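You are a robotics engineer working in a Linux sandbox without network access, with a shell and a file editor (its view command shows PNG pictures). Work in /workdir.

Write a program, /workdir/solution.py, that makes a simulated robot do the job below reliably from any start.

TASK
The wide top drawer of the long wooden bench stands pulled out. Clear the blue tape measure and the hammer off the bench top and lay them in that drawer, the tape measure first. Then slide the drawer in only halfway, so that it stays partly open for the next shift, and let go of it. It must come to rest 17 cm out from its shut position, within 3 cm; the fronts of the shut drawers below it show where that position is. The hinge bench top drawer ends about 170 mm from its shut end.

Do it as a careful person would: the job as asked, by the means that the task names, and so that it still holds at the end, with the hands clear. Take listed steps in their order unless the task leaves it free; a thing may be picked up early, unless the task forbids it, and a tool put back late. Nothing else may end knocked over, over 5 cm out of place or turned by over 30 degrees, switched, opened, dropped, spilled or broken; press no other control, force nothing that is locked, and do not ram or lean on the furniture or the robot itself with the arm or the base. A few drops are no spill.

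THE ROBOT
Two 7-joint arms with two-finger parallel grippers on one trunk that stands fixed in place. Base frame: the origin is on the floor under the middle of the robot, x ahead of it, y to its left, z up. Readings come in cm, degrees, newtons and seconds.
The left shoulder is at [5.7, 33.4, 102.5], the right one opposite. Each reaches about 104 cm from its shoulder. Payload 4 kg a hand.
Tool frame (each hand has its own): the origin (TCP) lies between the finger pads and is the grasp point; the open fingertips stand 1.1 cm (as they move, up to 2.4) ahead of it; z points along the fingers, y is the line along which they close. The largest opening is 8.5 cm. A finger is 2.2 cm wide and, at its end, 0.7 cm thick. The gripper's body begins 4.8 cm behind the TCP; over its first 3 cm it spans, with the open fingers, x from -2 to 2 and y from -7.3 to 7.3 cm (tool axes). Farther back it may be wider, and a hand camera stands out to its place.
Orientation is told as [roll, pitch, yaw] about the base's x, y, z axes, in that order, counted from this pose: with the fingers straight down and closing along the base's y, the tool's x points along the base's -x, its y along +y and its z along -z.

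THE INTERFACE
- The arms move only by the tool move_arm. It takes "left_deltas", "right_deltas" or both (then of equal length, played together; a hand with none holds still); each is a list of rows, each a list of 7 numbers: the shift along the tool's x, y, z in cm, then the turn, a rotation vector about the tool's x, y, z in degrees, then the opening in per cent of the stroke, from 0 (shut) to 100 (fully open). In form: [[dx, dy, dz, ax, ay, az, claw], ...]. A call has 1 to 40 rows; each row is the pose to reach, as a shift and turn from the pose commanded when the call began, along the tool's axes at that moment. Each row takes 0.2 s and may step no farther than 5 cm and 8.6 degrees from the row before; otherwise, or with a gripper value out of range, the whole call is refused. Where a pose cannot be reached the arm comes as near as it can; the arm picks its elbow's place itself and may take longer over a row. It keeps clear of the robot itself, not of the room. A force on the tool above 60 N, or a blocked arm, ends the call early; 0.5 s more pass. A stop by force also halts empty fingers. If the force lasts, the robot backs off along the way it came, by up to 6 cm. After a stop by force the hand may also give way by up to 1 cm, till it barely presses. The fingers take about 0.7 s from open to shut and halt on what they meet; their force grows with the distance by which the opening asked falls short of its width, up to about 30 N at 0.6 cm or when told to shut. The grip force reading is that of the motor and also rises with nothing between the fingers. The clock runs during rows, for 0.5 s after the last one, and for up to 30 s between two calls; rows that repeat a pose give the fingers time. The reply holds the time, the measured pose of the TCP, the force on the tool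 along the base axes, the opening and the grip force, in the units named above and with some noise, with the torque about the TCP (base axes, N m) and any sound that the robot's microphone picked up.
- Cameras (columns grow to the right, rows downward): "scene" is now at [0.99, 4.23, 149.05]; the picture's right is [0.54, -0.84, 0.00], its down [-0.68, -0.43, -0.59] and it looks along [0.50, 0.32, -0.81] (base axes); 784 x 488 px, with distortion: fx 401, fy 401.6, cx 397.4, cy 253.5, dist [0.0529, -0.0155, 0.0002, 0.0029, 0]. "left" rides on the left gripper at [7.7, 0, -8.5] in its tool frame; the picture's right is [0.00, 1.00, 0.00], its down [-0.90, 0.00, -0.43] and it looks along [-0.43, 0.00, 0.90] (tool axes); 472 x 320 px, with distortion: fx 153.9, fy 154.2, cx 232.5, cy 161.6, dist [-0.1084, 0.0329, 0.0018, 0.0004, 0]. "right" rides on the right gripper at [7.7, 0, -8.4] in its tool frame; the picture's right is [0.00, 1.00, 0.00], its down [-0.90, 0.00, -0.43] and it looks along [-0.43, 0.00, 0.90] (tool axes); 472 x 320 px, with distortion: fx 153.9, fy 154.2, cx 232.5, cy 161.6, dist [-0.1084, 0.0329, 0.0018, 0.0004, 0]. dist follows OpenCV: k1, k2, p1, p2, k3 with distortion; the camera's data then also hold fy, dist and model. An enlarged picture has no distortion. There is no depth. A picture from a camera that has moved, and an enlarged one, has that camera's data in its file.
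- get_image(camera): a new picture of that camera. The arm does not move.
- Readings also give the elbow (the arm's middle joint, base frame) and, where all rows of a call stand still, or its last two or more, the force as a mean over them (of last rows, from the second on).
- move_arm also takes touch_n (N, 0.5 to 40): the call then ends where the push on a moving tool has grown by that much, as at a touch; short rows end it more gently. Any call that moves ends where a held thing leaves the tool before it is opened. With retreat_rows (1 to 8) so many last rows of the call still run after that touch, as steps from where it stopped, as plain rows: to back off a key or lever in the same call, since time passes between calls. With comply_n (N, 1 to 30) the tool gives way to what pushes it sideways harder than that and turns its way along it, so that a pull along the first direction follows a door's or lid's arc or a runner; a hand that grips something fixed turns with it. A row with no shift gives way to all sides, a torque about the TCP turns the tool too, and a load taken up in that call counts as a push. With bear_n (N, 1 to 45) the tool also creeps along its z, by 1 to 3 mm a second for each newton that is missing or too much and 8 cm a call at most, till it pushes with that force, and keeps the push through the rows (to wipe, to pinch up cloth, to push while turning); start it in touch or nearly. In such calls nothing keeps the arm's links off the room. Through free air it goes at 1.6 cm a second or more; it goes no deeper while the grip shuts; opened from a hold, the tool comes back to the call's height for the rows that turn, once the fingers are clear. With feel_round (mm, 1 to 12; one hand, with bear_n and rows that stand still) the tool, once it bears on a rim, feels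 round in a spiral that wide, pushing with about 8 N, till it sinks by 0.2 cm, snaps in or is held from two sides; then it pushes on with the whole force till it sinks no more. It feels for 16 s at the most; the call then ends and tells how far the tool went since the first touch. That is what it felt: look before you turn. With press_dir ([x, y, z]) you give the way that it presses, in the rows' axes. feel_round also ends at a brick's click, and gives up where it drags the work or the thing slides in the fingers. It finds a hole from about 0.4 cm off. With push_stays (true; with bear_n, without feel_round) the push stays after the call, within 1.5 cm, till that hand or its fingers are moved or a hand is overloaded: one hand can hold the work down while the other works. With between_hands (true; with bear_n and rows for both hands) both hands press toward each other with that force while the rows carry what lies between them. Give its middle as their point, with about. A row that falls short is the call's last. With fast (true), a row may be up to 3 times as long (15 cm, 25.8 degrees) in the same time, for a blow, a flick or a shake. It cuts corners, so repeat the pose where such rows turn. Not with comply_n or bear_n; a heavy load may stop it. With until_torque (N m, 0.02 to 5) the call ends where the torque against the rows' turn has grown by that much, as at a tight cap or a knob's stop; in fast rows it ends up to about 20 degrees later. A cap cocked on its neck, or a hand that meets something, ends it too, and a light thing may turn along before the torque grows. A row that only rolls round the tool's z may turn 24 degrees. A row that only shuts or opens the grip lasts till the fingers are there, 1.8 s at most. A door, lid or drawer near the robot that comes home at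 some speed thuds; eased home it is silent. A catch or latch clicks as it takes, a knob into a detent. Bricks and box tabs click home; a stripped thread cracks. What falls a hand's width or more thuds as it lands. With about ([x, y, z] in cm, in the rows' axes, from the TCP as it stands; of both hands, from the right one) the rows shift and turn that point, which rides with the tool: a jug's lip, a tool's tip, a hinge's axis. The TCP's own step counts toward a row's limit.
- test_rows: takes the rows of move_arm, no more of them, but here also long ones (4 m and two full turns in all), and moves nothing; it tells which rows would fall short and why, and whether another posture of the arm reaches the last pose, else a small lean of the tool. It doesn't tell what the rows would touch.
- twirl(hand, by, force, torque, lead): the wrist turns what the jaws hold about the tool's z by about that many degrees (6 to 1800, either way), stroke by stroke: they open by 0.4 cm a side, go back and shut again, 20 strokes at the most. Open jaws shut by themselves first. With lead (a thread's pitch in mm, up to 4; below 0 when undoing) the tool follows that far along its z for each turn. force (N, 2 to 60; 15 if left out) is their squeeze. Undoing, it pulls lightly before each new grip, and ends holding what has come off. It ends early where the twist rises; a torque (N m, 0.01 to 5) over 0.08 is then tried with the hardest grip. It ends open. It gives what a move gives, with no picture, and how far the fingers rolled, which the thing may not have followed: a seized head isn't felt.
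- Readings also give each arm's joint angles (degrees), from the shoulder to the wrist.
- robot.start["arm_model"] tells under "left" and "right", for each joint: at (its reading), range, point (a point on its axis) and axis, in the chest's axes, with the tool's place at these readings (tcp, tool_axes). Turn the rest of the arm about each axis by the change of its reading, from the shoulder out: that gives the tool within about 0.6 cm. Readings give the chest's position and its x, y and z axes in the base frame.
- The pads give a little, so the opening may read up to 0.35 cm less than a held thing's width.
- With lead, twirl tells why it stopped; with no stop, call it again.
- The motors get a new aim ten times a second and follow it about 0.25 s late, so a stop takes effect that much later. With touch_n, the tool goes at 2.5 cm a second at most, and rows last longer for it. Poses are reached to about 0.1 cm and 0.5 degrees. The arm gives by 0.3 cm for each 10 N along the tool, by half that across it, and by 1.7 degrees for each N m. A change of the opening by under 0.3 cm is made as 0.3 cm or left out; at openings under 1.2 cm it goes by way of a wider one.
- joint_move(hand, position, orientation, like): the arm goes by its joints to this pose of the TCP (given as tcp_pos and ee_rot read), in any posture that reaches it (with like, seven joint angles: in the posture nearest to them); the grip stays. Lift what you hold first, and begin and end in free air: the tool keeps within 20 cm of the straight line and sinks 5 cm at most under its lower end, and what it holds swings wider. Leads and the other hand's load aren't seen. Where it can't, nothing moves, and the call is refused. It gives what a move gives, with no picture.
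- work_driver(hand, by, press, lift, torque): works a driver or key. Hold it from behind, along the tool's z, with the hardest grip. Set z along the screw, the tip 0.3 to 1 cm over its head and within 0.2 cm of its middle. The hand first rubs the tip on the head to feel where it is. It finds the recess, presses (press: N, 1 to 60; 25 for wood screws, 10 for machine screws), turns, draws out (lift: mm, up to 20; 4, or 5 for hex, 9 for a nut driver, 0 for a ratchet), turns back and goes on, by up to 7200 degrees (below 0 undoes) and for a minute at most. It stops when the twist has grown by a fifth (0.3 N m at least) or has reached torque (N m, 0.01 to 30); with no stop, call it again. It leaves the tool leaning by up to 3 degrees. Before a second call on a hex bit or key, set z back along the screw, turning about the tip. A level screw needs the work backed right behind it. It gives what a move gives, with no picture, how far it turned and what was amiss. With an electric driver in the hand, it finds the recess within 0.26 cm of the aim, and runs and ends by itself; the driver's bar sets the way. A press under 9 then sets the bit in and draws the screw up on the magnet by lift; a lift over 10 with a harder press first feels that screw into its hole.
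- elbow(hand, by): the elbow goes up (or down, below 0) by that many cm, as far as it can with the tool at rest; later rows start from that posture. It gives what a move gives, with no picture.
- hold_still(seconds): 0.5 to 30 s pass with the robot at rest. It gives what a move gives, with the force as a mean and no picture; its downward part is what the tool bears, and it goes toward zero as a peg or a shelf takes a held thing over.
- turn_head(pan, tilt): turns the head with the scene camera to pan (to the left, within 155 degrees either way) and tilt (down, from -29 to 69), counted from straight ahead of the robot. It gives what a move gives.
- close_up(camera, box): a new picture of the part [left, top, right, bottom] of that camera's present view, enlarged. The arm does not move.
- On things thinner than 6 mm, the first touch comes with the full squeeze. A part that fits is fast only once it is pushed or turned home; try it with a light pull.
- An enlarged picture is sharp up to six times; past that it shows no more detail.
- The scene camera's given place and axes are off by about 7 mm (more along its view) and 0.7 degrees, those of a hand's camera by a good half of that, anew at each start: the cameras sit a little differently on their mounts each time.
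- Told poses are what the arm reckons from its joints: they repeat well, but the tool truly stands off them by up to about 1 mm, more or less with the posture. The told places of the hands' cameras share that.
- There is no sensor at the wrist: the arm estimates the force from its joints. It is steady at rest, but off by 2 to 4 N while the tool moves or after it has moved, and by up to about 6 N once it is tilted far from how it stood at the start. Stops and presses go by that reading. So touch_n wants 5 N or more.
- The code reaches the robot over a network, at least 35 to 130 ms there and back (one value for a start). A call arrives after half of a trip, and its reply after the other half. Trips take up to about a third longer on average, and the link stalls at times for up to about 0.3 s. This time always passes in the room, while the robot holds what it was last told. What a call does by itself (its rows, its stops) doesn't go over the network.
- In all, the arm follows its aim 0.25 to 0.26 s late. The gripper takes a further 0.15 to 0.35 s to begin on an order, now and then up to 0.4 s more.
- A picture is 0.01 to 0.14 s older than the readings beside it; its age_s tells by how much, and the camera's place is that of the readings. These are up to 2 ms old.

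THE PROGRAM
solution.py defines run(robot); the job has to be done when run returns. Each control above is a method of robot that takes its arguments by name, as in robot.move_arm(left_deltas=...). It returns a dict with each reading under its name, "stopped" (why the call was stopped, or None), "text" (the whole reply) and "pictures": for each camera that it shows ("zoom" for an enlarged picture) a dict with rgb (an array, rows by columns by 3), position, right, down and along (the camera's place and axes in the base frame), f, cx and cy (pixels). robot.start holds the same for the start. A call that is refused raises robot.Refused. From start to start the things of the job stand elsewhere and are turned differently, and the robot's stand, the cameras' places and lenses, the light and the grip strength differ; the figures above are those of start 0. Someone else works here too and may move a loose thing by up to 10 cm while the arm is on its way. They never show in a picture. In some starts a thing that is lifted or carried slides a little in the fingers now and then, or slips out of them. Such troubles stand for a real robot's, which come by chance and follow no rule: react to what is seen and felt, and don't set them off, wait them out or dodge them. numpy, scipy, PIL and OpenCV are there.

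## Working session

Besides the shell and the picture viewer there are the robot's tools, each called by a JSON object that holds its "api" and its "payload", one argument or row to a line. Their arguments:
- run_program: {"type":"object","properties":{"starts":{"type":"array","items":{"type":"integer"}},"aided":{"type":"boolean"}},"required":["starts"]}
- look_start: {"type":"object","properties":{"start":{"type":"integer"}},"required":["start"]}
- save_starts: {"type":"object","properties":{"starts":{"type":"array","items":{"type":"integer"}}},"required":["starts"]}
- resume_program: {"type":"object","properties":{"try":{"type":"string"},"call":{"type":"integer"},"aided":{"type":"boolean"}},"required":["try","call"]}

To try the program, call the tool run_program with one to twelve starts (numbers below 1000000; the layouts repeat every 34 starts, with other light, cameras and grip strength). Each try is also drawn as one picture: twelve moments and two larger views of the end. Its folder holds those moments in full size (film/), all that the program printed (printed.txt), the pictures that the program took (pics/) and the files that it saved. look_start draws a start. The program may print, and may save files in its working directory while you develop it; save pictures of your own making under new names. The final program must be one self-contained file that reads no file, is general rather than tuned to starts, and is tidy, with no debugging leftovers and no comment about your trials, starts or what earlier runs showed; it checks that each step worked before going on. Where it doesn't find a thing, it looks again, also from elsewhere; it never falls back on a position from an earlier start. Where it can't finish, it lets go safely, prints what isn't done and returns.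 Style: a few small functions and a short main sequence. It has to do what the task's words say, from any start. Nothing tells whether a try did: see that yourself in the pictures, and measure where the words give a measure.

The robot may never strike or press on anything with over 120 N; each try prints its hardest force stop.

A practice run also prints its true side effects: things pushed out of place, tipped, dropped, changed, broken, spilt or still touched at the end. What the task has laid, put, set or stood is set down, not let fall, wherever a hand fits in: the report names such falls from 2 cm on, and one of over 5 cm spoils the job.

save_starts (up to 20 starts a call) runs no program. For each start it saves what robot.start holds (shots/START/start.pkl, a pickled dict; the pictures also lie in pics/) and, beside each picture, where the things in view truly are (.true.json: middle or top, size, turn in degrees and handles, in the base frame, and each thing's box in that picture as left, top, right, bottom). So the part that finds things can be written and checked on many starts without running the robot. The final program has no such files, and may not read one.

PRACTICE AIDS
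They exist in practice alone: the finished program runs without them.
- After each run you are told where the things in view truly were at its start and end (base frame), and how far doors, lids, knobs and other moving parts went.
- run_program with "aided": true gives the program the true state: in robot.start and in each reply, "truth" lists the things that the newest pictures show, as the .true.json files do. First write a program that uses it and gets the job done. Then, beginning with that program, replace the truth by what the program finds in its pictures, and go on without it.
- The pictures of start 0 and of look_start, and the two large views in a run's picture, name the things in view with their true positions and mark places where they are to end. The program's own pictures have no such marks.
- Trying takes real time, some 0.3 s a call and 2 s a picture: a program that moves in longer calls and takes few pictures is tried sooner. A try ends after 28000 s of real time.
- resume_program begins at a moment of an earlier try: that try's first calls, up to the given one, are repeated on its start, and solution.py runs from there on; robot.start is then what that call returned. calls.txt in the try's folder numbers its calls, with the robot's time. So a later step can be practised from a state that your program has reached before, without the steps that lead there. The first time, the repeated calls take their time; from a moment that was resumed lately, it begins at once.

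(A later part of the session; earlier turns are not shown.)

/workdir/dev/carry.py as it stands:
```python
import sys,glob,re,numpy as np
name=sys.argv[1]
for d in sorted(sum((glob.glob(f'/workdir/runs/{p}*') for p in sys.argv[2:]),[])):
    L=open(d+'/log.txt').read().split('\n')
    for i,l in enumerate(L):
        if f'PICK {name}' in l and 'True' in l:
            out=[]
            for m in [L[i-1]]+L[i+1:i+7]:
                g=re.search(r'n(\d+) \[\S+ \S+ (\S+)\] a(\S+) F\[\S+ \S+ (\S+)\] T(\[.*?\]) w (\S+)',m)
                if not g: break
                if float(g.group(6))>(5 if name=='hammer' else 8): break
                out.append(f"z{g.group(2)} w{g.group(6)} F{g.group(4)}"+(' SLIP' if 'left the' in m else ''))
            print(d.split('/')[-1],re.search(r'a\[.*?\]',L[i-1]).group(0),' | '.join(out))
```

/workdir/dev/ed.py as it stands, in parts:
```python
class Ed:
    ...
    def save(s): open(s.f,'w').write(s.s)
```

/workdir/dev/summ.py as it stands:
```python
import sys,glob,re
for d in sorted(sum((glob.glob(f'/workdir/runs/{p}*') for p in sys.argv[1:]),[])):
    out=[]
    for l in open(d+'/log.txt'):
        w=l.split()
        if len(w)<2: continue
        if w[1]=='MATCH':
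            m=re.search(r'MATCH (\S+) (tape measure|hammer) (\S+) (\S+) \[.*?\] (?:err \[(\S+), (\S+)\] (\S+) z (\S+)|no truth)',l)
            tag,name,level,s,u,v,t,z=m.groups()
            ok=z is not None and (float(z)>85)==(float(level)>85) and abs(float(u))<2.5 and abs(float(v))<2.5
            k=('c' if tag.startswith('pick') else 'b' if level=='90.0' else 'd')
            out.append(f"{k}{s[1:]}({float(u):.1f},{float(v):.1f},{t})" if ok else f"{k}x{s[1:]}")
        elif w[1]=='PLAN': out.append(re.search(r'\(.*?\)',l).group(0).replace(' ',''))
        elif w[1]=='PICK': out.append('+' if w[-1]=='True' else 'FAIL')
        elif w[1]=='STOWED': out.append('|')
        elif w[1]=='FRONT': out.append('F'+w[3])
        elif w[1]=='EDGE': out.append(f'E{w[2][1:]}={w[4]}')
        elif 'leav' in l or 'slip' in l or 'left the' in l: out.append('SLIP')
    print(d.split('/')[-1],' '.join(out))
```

```bash
cd /workdir/dev; python summ.py 041; python carry.py hammer 041_start2064 041_start3001 041_start3035; cp core.py ../solution.py; python -m pyflakes ../solution.py 2>&1 | head; grep -n "open(\|truth\|start[0-9]\|pickle" ../solution.py
```

```text
041_start2064 F4.00 F1.82 E.67=33.0 b.84(-0.2,0.2,-2) dx.09 (0,0,0) c.79(0.0,-0.1,-2) + bx.02 d.71(-0.1,-0.1,-2) | b.45(0.0,-0.1,0) dx.05 (0,0,15) c.30(0.1,0.1,0) + SLIP b.50(-0.4,-0.2,0) dx.04 (0,0,15) c.29(0.3,-0.3,0) + SLIP b.22(0.6,-0.2,-2) dx.02 (0,0,15) c.23(-0.3,-0.3,-2) + SLIP bx.05 dx.06 bx.00 d.42(-0.0,-0.1,-2) | F1.58 E.64=32.5 F2.04 E.55=17.2
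041_start3 F2.37 F1.06 E.55=34.0 b.88(-0.2,0.1,-2) dx.09 (0,0,0) cx.21 FAIL b.80(-0.1,-0.2,-2) dx.00 (0,0,0) c.75(0.5,-0.6,-2) + bx.01 d.71(-0.2,-0.1,-2) | b.31(-0.0,-0.2,-2) dx.02 (0,0,15) c.35(0.1,-0.1,-2) + bx.00 d.36(-0.2,-0.1,-2) | F1.51 E.63=32.8 F2.01 E.54=17.0
041_start3001 F2.98 F1.89 E.60=33.7 b.85(-0.2,0.1,-2) dx.09 (180,10,0) c.77(-0.5,0.1,-2) + bx.00 d.73(-0.3,0.2,0) | b.33(-0.4,0.0,-4) dx.03 (180,0,-15) c.35(-0.1,0.0,-4) + bx.00 d.29(-0.4,0.1,0) | F1.47 E.61=33.5 F2.08 E.43=16.5
041_start3006 F3.27 F2.04 E.60=33.2 b.86(-0.4,0.1,-1) dx.09 (0,0,0) c.81(0.1,0.2,-1) + bx.00 d.75(-0.6,-0.0,0) | b.32(-0.0,0.3,-1) dx.03 (0,15,0) c.10(0.3,0.1,-1) + b.37(-0.0,0.2,-2) dx.04 (0,5,15) c.12(0.1,0.1,-2) + bx.00 d.36(-0.1,0.3,-2) | F1.47 E.59=32.8 F2.05 E.49=16.8
041_start3007 F3.88 F1.88 E.64=33.0 b.86(-0.4,0.3,-2) dx.11 (180,5,0) c.84(-0.4,0.1,-2) + bx.02 d.75(-0.5,0.2,0) | b.51(-0.5,0.2,-1) dx.02 (0,5,15) c.36(0.4,-0.1,-1) + bx.00 d.52(-0.2,-0.2,-3) | F1.58 E.61=32.5 F1.96 E.47=17.3
041_start3012 F2.60 F1.98 E.65=33.5 b.84(-0.2,0.4,-2) dx.09 (0,0,0) c.77(0.4,0.1,-2) + bx.00 d.65(-0.2,0.0,0) | b.44(-0.0,-0.1,-2) dx.02 (0,0,15) c.33(-0.0,-0.2,-2) + bx.00 d.36(-0.0,0.3,-2) | F1.56 E.61=32.5 F2.04 E.57=17.5
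041_start3017 F3.23 F1.88 E.58=33.0 b.81(-0.1,0.3,2) dx.09 (0,0,0) c.77(0.1,0.2,2) + bx.02 d.67(-0.2,0.3,-0) | b.43(0.1,0.1,1) dx.01 (0,0,15) cx.00 FAIL b.37(0.2,-0.1,0) dx.01 (0,0,15) c.22(0.1,0.2,0) + bx.00 d.34(0.3,0.2,0) | F1.52 E.56=33.0 F2.08 E.54=17.0
041_start3035 F3.06 F1.70 E.61=32.5 b.88(-0.2,0.0,-2) dx.07 (180,10,0) c.80(-0.4,-0.1,-2) + bx.00 d.78(-0.1,-0.2,0) | b.30(0.1,0.0,-2) dx.04 (0,0,15) c.27(0.1,0.0,-2) + bx.00 d.43(-0.1,0.1,-2) | F1.69 E.61=33.0 F2.03 E.56=17.0
041_start2064 a[-84,-0,15] z92.8 w2.46 F-0.8 | z99.6 w0.0 F-0.6 SLIP
041_start2064 a[-83,0,15] z92.9 w2.46 F2.1 | z100.8 w0.0 F-1.8 SLIP
041_start2064 a[-71,0,15] z92.9 w2.46 F0.3 | z86.1 w0.0 F-0.8 SLIP
041_start3001 a[133,-0,-15] z92.8 w2.45 F1.9 | z89.5 w2.45 F-5.4 | z80.1 w2.45 F-3.8 | z76.0 w2.45 F-1.2
041_start3035 a[-46,-0,15] z92.9 w2.43 F-0.2 | z81.9 w2.43 F-3.1 | z80.0 w2.43 F-4.5 | z76.0 w2.43 F-3.4
python3.13: No module named pyflakes
```

{"api": "run_program", "payload": {
  "starts": [5100,5102,5104,5106,5109,5112,5113,5116,5118,5121,5126,5131]
}}

```text
start 5100: the program ran to its end; ended at 161 s after 63 calls; force stops 0; side effects: none; picture: runs/042_start5100/film.png
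truly, at the start (base frame, cm): tape measure middle [69.8, 51.6, 91.7], turned -120.0 degrees; hinge bench top drawer inside top [62.5, 67.0, 73.2], turned -90.0 degrees; hammer middle [74.6, 36.7, 91.5], turned 0.0 degrees; hinge bench top drawer middle [56.3, 67.0, 75.7], slid to 33.0 (shut 0.0, open 42.9); steel cup hinge middle [75.1, -10.9, 90.8], turned 46.0 degrees; steel cup hinge middle [74.9, 15.0, 90.8], turned 153.0 degrees
truly, at the end (base frame, cm): tape measure middle [63.3, 39.5, 74.9], turned -119.0 degrees; hinge bench top drawer inside top [78.1, 67.0, 73.2], turned -90.0 degrees; hammer middle [66.0, 64.6, 74.8], turned -89.0 degrees; hinge bench top drawer middle [71.9, 67.0, 75.7], slid to 17.4 (shut 0.0, open 42.9); steel butt hinge middle [75.0, 70.0, 90.4], turned 177.0 degrees; steel cup hinge middle [82.0, 75.1, 90.8], turned 91.0 degrees
truly, parts that move: hinge bench top drawer slides from 0 (shut) to 429 (open) mm: 330 at the start, 174 to 330 on the way, 174 at the end; hinge bench third drawer slides from 0 (shut) to 429 (open) mm: 0 at the start, 0 to 0 on the way, 0 at the end; first drawer slide inner rail slides from 0 (shut) to 280 (open) mm: 0 at the start, 0 to 0 on the way, 0 at the end; second drawer slide inner rail slides from 0 (shut) to 280 (open) mm: 0 at the start, 0 to 0 on the way, 0 at the end

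start 5102: the program ran to its end; ended at 136 s after 47 calls; force stops 0; side effects: none; picture: runs/042_start5102/film.png
truly, at the start (base frame, cm): tape measure middle [64.8, 46.6, 91.7], turned -120.0 degrees; hinge bench top drawer inside top [57.5, 62.0, 73.2], turned -90.0 degrees; hammer middle [79.7, 37.7, 91.6], turned -88.0 degrees; hinge bench top drawer middle [51.3, 62.0, 75.7], slid to 33.0 (shut 0.0, open 42.9); steel cup hinge middle [69.9, 10.0, 90.8], turned 153.0 degrees
truly, at the end (base frame, cm): tape measure middle [58.0, 33.8, 74.9], turned -119.0 degrees; hammer middle [62.0, 70.5, 74.8], turned -76.0 degrees; hinge bench top drawer middle [67.1, 62.0, 75.7], slid to 17.21 (shut 0.0, open 42.9); steel butt hinge middle [70.0, 65.0, 90.4], turned 177.0 degrees; steel cup hinge middle [77.0, 70.1, 90.8], turned 91.0 degrees
truly, parts that move: hinge bench top drawer slides from 0 (shut) to 429 (open) mm: 330 at the start, 172.1 to 330 on the way, 172.1 at the end; hinge bench third drawer slides from 0 (shut) to 429 (open) mm: 0 at the start, 0 to 0 on the way, 0 at the end

start 5104: the program ran to its end; ended at 141 s after 51 calls; force stops 0; side effects: none; picture: runs/042_start5104/film.png
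truly, at the start (base frame, cm): tape measure middle [64.8, 46.6, 91.7], turned -120.0 degrees; hinge bench top drawer inside top [57.5, 62.0, 73.2], turned -90.0 degrees; hammer middle [69.8, 31.4, 91.5], turned -11.0 degrees; hinge bench top drawer middle [51.3, 62.0, 75.7], slid to 33.0 (shut 0.0, open 42.9); steel cup hinge middle [69.9, 10.0, 90.8], turned 153.0 degrees; steel butt hinge middle [70.0, 65.0, 90.4], turned 177.0 degrees; steel cup hinge middle [70.1, -15.9, 90.8], turned 46.0 degrees; steel butt hinge middle [75.0, -5.0, 90.4], turned 47.0 degrees
truly, at the end (base frame, cm): tape measure middle [58.8, 34.0, 74.9], turned -119.0 degrees; hammer middle [62.1, 62.9, 74.8], turned -74.0 degrees; hinge bench top drawer middle [67.2, 62.0, 75.7], slid to 17.09 (shut 0.0, open 42.9); steel butt hinge middle [70.0, 65.0, 90.4], turned 177.0 degrees; steel cup hinge middle [77.0, 70.1, 90.8], turned 91.0 degrees
truly, parts that move: hinge bench top drawer slides from 0 (shut) to 429 (open) mm: 330 at the start, 170.9 to 330 on the way, 170.9 at the end; hinge bench third drawer slides from 0 (shut) to 429 (open) mm: 0 at the start, 0 to 0 on the way, 0 at the end

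start 5106: the program ran to its end; ended at 156 s after 58 calls; force stops 0; side effects: none; picture: runs/042_start5106/film.png
truly, at the start (base frame, cm): tape measure middle [64.8, 46.6, 91.7], turned -120.0 degrees; hinge bench top drawer inside top [57.5, 62.0, 73.2], turned -90.0 degrees; hammer middle [69.8, 25.1, 91.5], turned -12.0 degrees; hinge bench top drawer middle [51.3, 62.0, 75.7], slid to 33.0 (shut 0.0, open 42.9); steel cup hinge middle [69.9, 10.1, 90.8], turned 153.0 degrees; steel butt hinge middle [75.0, -5.0, 90.4], turned 47.0 degrees; steel cup hinge middle [70.1, -15.9, 90.8], turned 46.0 degrees
truly, at the end (base frame, cm): tape measure middle [58.5, 33.4, 74.9], turned -119.0 degrees; hammer middle [62.2, 70.5, 74.8], turned -75.0 degrees; hinge bench top drawer middle [67.2, 62.0, 75.7], slid to 17.14 (shut 0.0, open 42.9); steel butt hinge middle [70.0, 65.0, 90.4], turned 177.0 degrees; steel cup hinge middle [77.0, 70.2, 90.8], turned 91.0 degrees
truly, parts that move: hinge bench top drawer slides from 0 (shut) to 429 (open) mm: 330 at the start, 171.4 to 330 on the way, 171.4 at the end; hinge bench third drawer slides from 0 (shut) to 429 (open) mm: 0 at the start, 0 to 0 on the way, 0 at the end

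start 5109: the program ran to its end; ended at 149 s after 50 calls; force stops 0; side effects: none; picture: runs/042_start5109/film.png
truly, at the start (base frame, cm): tape measure middle [71.7, -12.9, 91.7], turned -165.0 degrees; hinge bench top drawer inside top [77.4, 3.2, 73.2], turned -135.0 degrees; hammer middle [58.6, -32.5, 91.5], turned -44.0 degrees; hinge bench top drawer middle [73.0, 7.6, 75.7], slid to 33.0 (shut 0.0, open 42.9); steel cup hinge middle [49.4, -42.3, 90.8], turned 108.0 degrees
truly, at the end (base frame, cm): tape measure middle [57.5, -22.7, 74.9], turned -164.0 degrees; hammer middle [73.5, -4.6, 74.8], turned -104.0 degrees; hinge bench top drawer middle [84.4, -3.8, 75.7], slid to 16.9 (shut 0.0, open 42.9); steel cup hinge middle [31.3, -60.8, 90.8], turned 1.0 degrees; steel butt hinge middle [42.4, -56.6, 90.4], turned 2.0 degrees; steel butt hinge middle [88.4, -3.5, 90.4], turned 132.0 degrees; steel cup hinge middle [49.4, -42.3, 90.8], turned 108.0 degrees; steel cup hinge middle [97.0, -4.8, 90.8], turned 46.0 degrees; steel cup hinge middle [48.0, -72.0, 90.8], turned 141.0 degrees
truly, parts that move: hinge bench top drawer slides from 0 (shut) to 429 (open) mm: 330 at the start, 169 to 330.2 on the way, 169 at the end; hinge bench third drawer slides from 0 (shut) to 429 (open) mm: 0 at the start, 0 to 0 on the way, 0 at the end

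start 5112: the program ran to its end; ended at 185 s after 74 calls; force stops 0; side effects: none; picture: runs/042_start5112/film.png
truly, at the start (base frame, cm): tape measure middle [59.8, 51.6, 91.7], turned -120.0 degrees; hinge bench top drawer inside top [52.5, 67.0, 73.2], turned -90.0 degrees; hammer middle [72.4, 41.3, 91.6], turned 89.0 degrees; hinge bench top drawer middle [46.3, 67.0, 75.7], slid to 33.0 (shut 0.0, open 42.9); steel cup hinge middle [65.1, -10.9, 90.8], turned 46.0 degrees; steel cup hinge middle [64.9, 15.0, 90.8], turned 153.0 degrees; steel butt hinge middle [70.0, 0.0, 90.4], turned 47.0 degrees
truly, at the end (base frame, cm): tape measure middle [56.1, 38.3, 74.9], turned -123.0 degrees; hammer middle [58.7, 62.2, 74.8], turned 105.0 degrees; hinge bench top drawer middle [62.1, 67.0, 75.7], slid to 17.22 (shut 0.0, open 42.9); steel butt hinge middle [65.0, 70.0, 90.4], turned 177.0 degrees; steel cup hinge middle [72.0, 75.1, 90.8], turned 91.0 degrees
truly, parts that move: hinge bench top drawer slides from 0 (shut) to 429 (open) mm: 330 at the start, 172.2 to 330 on the way, 172.2 at the end; hinge bench third drawer slides from 0 (shut) to 429 (open) mm: 0 at the start, 0 to 0 on the way, 0 at the end
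The tape measure slipped from the hand; looking where it came to lie.
The tape measure slipped from the hand; looking where it came to lie.
The hammer slipped from the hand; looking where it came to lie.

start 5113: the program ran to its end; ended at 134 s after 47 calls; force stops 0; side effects: none; picture: runs/042_start5113/film.png
truly, at the start (base frame, cm): tape measure middle [54.8, 56.6, 91.7], turned -120.0 degrees; hinge bench top drawer inside top [47.5, 72.0, 73.2], turned -90.0 degrees; hammer middle [59.8, 37.4, 91.5], turned 8.0 degrees; hinge bench top drawer middle [41.3, 72.0, 75.7], slid to 33.0 (shut 0.0, open 42.9); steel cup hinge middle [60.1, -5.9, 90.8], turned 46.0 degrees; steel butt hinge middle [65.0, 5.0, 90.4], turned 47.0 degrees; steel cup hinge middle [59.9, 20.0, 90.8], turned 153.0 degrees
truly, at the end (base frame, cm): tape measure middle [51.5, 52.1, 74.9], turned -118.0 degrees; hammer middle [52.3, 88.6, 74.8], turned -74.0 degrees; hinge bench top drawer middle [57.4, 72.0, 75.7], slid to 16.95 (shut 0.0, open 42.9); steel butt hinge middle [60.0, 75.0, 90.4], turned 177.0 degrees; steel cup hinge middle [67.0, 80.1, 90.8], turned 91.0 degrees
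truly, parts that move: hinge bench top drawer slides from 0 (shut) to 429 (open) mm: 330 at the start, 169.5 to 330 on the way, 169.5 at the end; hinge bench third drawer slides from 0 (shut) to 429 (open) mm: 0 at the start, 0 to 0 on the way, 0 at the end; first drawer slide inner rail slides from 0 (shut) to 280 (open) mm: 0 at the start, 0 to 0 on the way, 0 at the end

start 5116: the program ran to its end; ended at 147 s after 52 calls; force stops 0; side effects: none; picture: runs/042_start5116/film.png
truly, at the start (base frame, cm): tape measure middle [59.8, 51.6, 91.7], turned -120.0 degrees; hinge bench top drawer inside top [52.5, 67.0, 73.2], turned -90.0 degrees; hammer middle [72.7, 43.7, 91.6], turned 92.0 degrees; hinge bench top drawer middle [46.3, 67.0, 75.7], slid to 33.0 (shut 0.0, open 42.9); steel cup hinge middle [64.9, 15.0, 90.8], turned 153.0 degrees; steel cup hinge middle [65.1, -10.9, 90.8], turned 46.0 degrees; steel butt hinge middle [70.0, 0.0, 90.4], turned 47.0 degrees; steel butt hinge middle [65.0, 70.0, 90.4], turned 177.0 degrees
truly, at the end (base frame, cm): tape measure middle [56.0, 38.5, 74.9], turned -122.0 degrees; hammer middle [55.1, 63.0, 74.8], turned -104.0 degrees; hinge bench top drawer middle [62.0, 67.0, 75.7], slid to 17.36 (shut 0.0, open 42.9); steel butt hinge middle [65.0, 70.0, 90.4], turned 177.0 degrees; steel cup hinge middle [72.0, 75.1, 90.8], turned 91.0 degrees
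truly, parts that move: hinge bench top drawer slides from 0 (shut) to 429 (open) mm: 330 at the start, 173.6 to 330 on the way, 173.6 at the end; hinge bench third drawer slides from 0 (shut) to 429 (open) mm: 0 at the start, 0 to 0 on the way, 0 at the end; first drawer slide inner rail slides from 0 (shut) to 280 (open) mm: 0 at the start, 0 to 0 on the way, 0 at the end; second drawer slide inner rail slides from 0 (shut) to 280 (open) mm: 0 at the start, 0 to 0 on the way, 0 at the end

start 5118: the program ran to its end; ended at 141 s after 52 calls; force stops 0; side effects: none; picture: runs/042_start5118/film.png
truly, at the start (base frame, cm): tape measure middle [64.8, 46.6, 91.7], turned -120.0 degrees; hinge bench top drawer inside top [57.5, 62.0, 73.2], turned -90.0 degrees; hammer middle [76.7, 30.7, 91.6], turned -89.0 degrees; hinge bench top drawer middle [51.3, 62.0, 75.7], slid to 33.0 (shut 0.0, open 42.9); steel cup hinge middle [69.9, 10.0, 90.8], turned 153.0 degrees; steel cup hinge middle [70.1, -15.9, 90.8], turned 46.0 degrees; steel butt hinge middle [75.0, -5.0, 90.4], turned 47.0 degrees
truly, at the end (base frame, cm): tape measure middle [58.0, 34.0, 74.9], turned -105.0 degrees; hammer middle [64.0, 66.9, 74.8], turned -90.0 degrees; hinge bench top drawer middle [67.0, 62.0, 75.7], slid to 17.36 (shut 0.0, open 42.9); steel butt hinge middle [70.0, 65.0, 90.4], turned 177.0 degrees; steel cup hinge middle [77.0, 70.1, 90.8], turned 91.0 degrees
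truly, parts that move: hinge bench top drawer slides from 0 (shut) to 429 (open) mm: 330 at the start, 173.6 to 330 on the way, 173.6 at the end; hinge bench third drawer slides from 0 (shut) to 429 (open) mm: 0 at the start, 0 to 0 on the way, 0 at the end; first drawer slide inner rail slides from 0 (shut) to 280 (open) mm: 0 at the start, 0 to 0 on the way, 0 at the end

start 5121: the program ran to its end; ended at 165 s after 61 calls; force stops 0; side effects: none; picture: runs/042_start5121/film.png
truly, at the start (base frame, cm): tape measure middle [59.8, 51.6, 91.7], turned -120.0 degrees; hinge bench top drawer inside top [52.5, 67.0, 73.2], turned -90.0 degrees; hammer middle [73.4, 37.4, 91.6], turned -91.0 degrees; hinge bench top drawer middle [46.3, 67.0, 75.7], slid to 33.0 (shut 0.0, open 42.9); steel cup hinge middle [64.9, 15.0, 90.8], turned 153.0 degrees; steel butt hinge middle [70.0, 0.0, 90.4], turned 47.0 degrees; steel cup hinge middle [65.1, -10.9, 90.8], turned 46.0 degrees
truly, at the end (base frame, cm): tape measure middle [57.5, 39.0, 74.9], turned -119.0 degrees; hammer middle [58.0, 76.0, 74.8], turned -75.0 degrees; hinge bench top drawer middle [62.4, 67.0, 75.7], slid to 16.9 (shut 0.0, open 42.9); steel butt hinge middle [65.0, 70.0, 90.4], turned 177.0 degrees; steel cup hinge middle [72.0, 75.1, 90.8], turned 91.0 degrees
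truly, parts that move: hinge bench top drawer slides from 0 (shut) to 429 (open) mm: 330 at the start, 169 to 330 on the way, 169 at the end; hinge bench third drawer slides from 0 (shut) to 429 (open) mm: 0 at the start, 0 to 0 on the way, 0 at the end
The hammer slipped from the hand; looking where it came to lie.

start 5126: the program ran to its end; ended at 157 s after 58 calls; force stops 0; side effects: none; picture: runs/042_start5126/film.png
truly, at the start (base frame, cm): tape measure middle [69.8, 51.6, 91.7], turned -120.0 degrees; hinge bench top drawer inside top [62.5, 67.0, 73.2], turned -90.0 degrees; hammer middle [75.5, 27.9, 91.5], turned 24.0 degrees; hinge bench top drawer middle [56.3, 67.0, 75.7], slid to 33.0 (shut 0.0, open 42.9); steel cup hinge middle [75.1, -10.9, 90.8], turned 46.0 degrees; steel cup hinge middle [74.9, 15.0, 90.8], turned 153.0 degrees
truly, at the end (base frame, cm): tape measure middle [63.4, 34.8, 74.9], turned -120.0 degrees; hammer middle [69.2, 54.2, 74.8], turned 105.0 degrees; hinge bench top drawer middle [72.0, 67.0, 75.7], slid to 17.31 (shut 0.0, open 42.9); steel butt hinge middle [75.0, 70.0, 90.4], turned 177.0 degrees; steel cup hinge middle [82.0, 75.1, 90.8], turned 91.0 degrees
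truly, parts that move: hinge bench top drawer slides from 0 (shut) to 429 (open) mm: 330 at the start, 173.1 to 330 on the way, 173.1 at the end; hinge bench third drawer slides from 0 (shut) to 429 (open) mm: 0 at the start, 0 to 0 on the way, 0 at the end

start 5131: the program ran to its end; ended at 154 s after 59 calls; force stops 0; side effects: none; picture: runs/042_start5131/film.png
truly, at the start (base frame, cm): tape measure middle [64.8, 46.6, 91.7], turned -120.0 degrees; hinge bench top drawer inside top [57.5, 62.0, 73.2], turned -90.0 degrees; hammer middle [82.0, 33.0, 91.6], turned -165.0 degrees; hinge bench top drawer middle [51.3, 62.0, 75.7], slid to 33.0 (shut 0.0, open 42.9); steel cup hinge middle [69.9, 10.0, 90.8], turned 153.0 degrees; steel cup hinge middle [70.1, -15.9, 90.8], turned 46.0 degrees; steel butt hinge middle [75.0, -5.0, 90.4], turned 47.0 degrees
truly, at the end (base frame, cm): tape measure middle [58.7, 34.2, 74.9], turned -120.0 degrees; hammer middle [62.1, 75.3, 74.8], turned -91.0 degrees; hinge bench top drawer middle [67.4, 62.0, 75.7], slid to 16.89 (shut 0.0, open 42.9); steel butt hinge middle [70.0, 65.0, 90.4], turned 177.0 degrees; steel cup hinge middle [77.0, 70.1, 90.8], turned 91.0 degrees
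truly, parts that move: hinge bench top drawer slides from 0 (shut) to 429 (open) mm: 330 at the start, 168.9 to 330 on the way, 168.9 at the end; hinge bench third drawer slides from 0 (shut) to 429 (open) mm: 0 at the start, 0 to 0 on the way, 0 at the end
The tape measure slipped from the hand; looking where it came to lie.
```

```bash
cd /workdir/runs; for d in 042_start5112 042_start5121 042_start5131; do echo $d; awk '{k=$4; if(k=="move_arm")k="m"; if(k=="close_up")k="C"; if(k=="get_image")k="G"; if(k=="hold_still")k="h"; if(k=="joint_move")k="J"; printf "%s%.0f ",k,$2}' $d/calls.txt; echo; done; cmp ../solution.py 042_start5131/solution.py && echo "solution.py is the tried file"; python - <<'E'
from PIL import Image
ims=[Image.open(f'/workdir/runs/{d}/film.png').crop((0,0,1280,600)) for d in ('042_start5112','042_start5121','042_start5131')]
o=Image.new('RGB',(1280,1800))
for i,m in enumerate(ims): o.paste(m,(0,600*i))
o.save('/workdir/dev/a.png')
E
```

```text
042_start5112
J8 J16 m19 G19 m22 C22 m28 C28 m30 m34 C34 m40 C40 m43 m45 m47 h48 h49 m52 m53 m57 C57 m63 C63 m66 m68 m73 h74 h75 m77 m78 m83 C83 m84 C84 m92 C92 m94 m97 m99 m100 h101 h102 m104 m106 m108 m112 C112 m120 C120 m122 m125 m127 m135 h136 m139 h140 m142 m144 m146 m149 C149 m153 G153 m158 m160 m164 m166 m173 m175 m178 m180 m185 G185 
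042_start5121
J9 J17 m21 G21 m24 C24 m30 C30 m34 m36 m44 h45 m46 h48 m49 m50 m52 m57 C57 m60 C60 m67 C68 m70 m73 m75 m77 h78 h79 m81 m82 m84 m88 C88 m96 C96 m99 m102 m104 m112 m114 h115 m118 h119 m121 m122 m124 m128 C128 m133 G133 m138 m140 m145 m147 m154 m156 m159 m161 m165 G165 
042_start5131
J9 J16 m19 G19 m22 C22 m28 C28 m32 m34 m36 h37 h38 m40 m42 m46 C46 m51 C51 m54 m56 m64 h65 m67 h68 m69 m71 m74 m78 C78 m80 C80 m86 C86 m89 m92 m94 m102 m104 h105 m107 h108 m110 m112 m114 m118 C118 m123 G123 m128 m130 m134 m136 m143 m146 m148 m150 m154 G154 
solution.py is the tried file
```

View /workdir/dev/a.png

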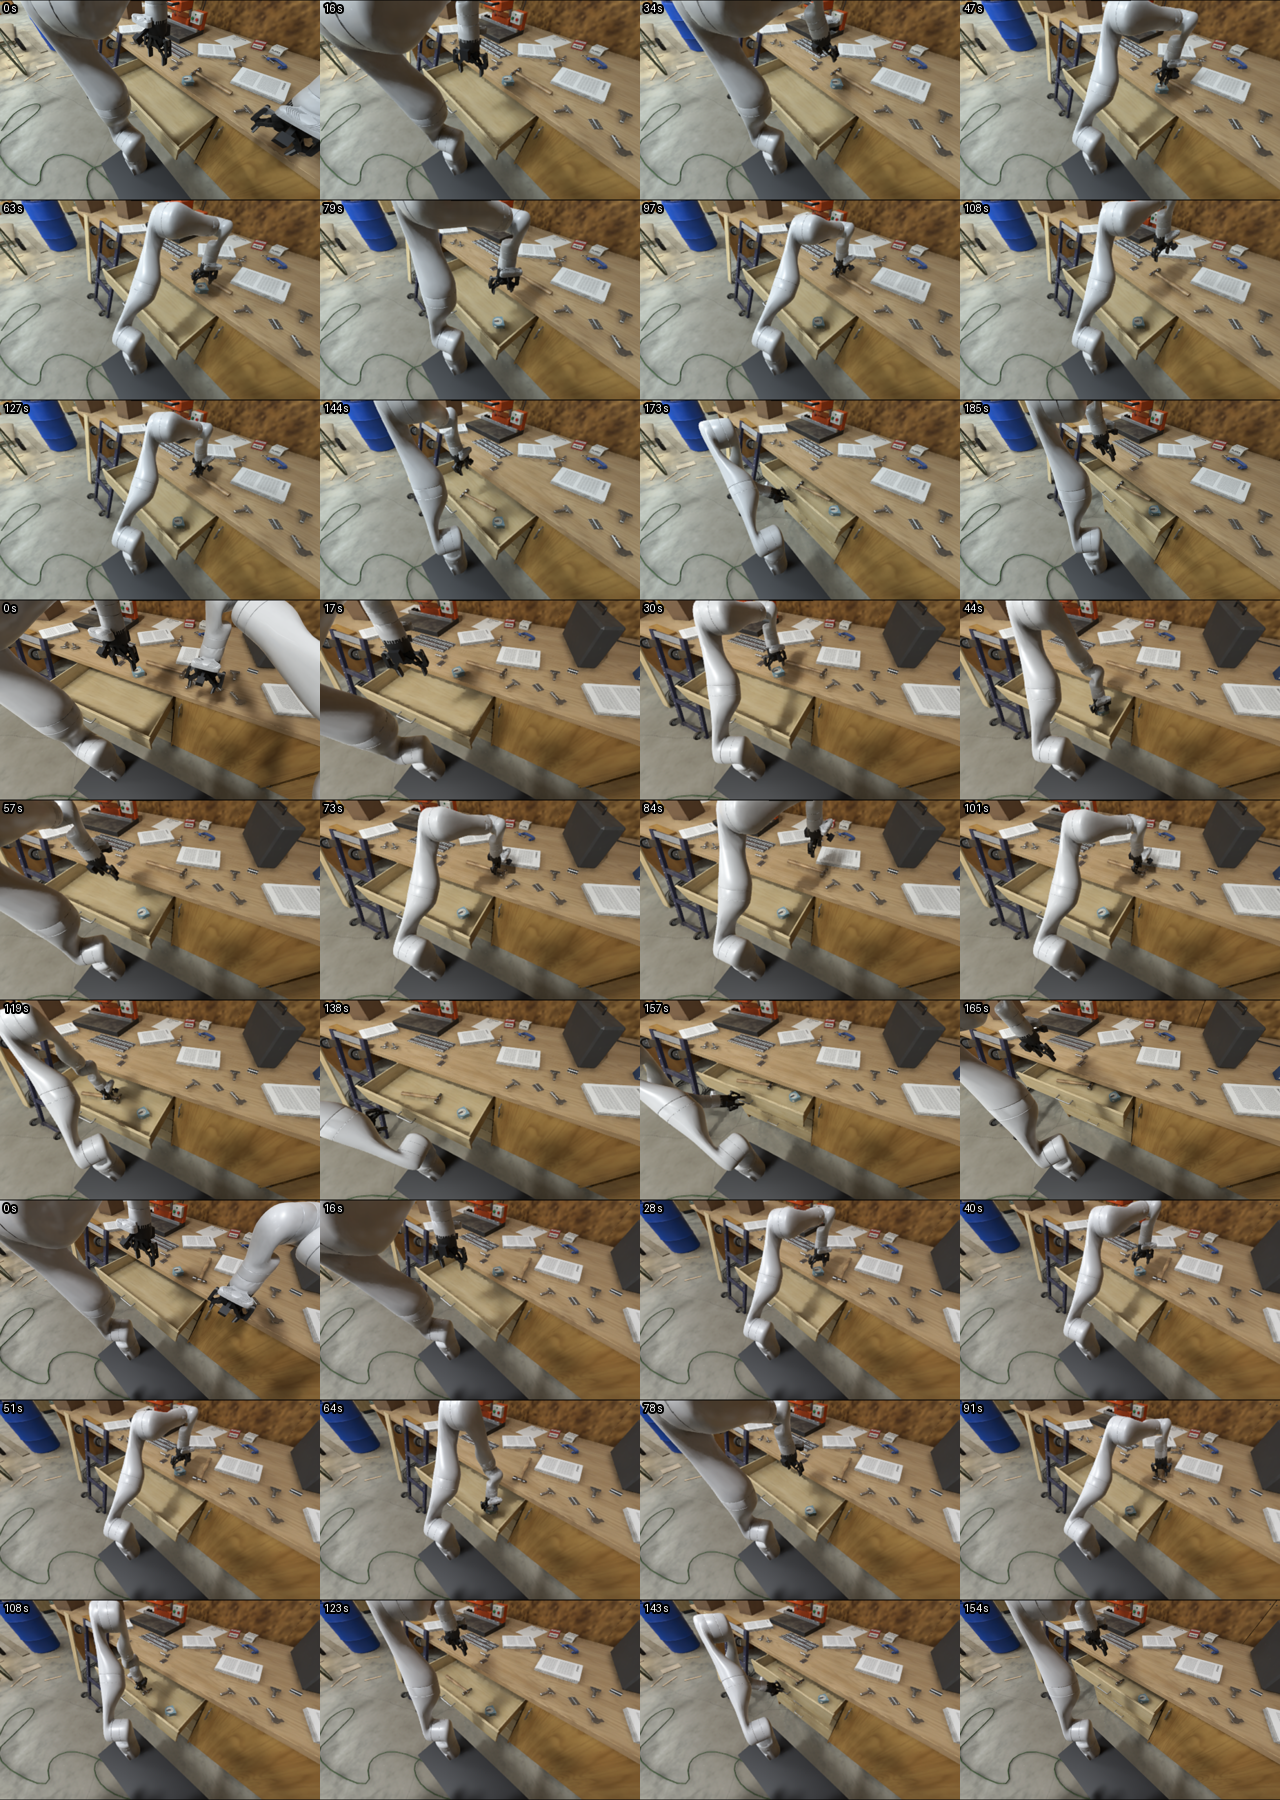

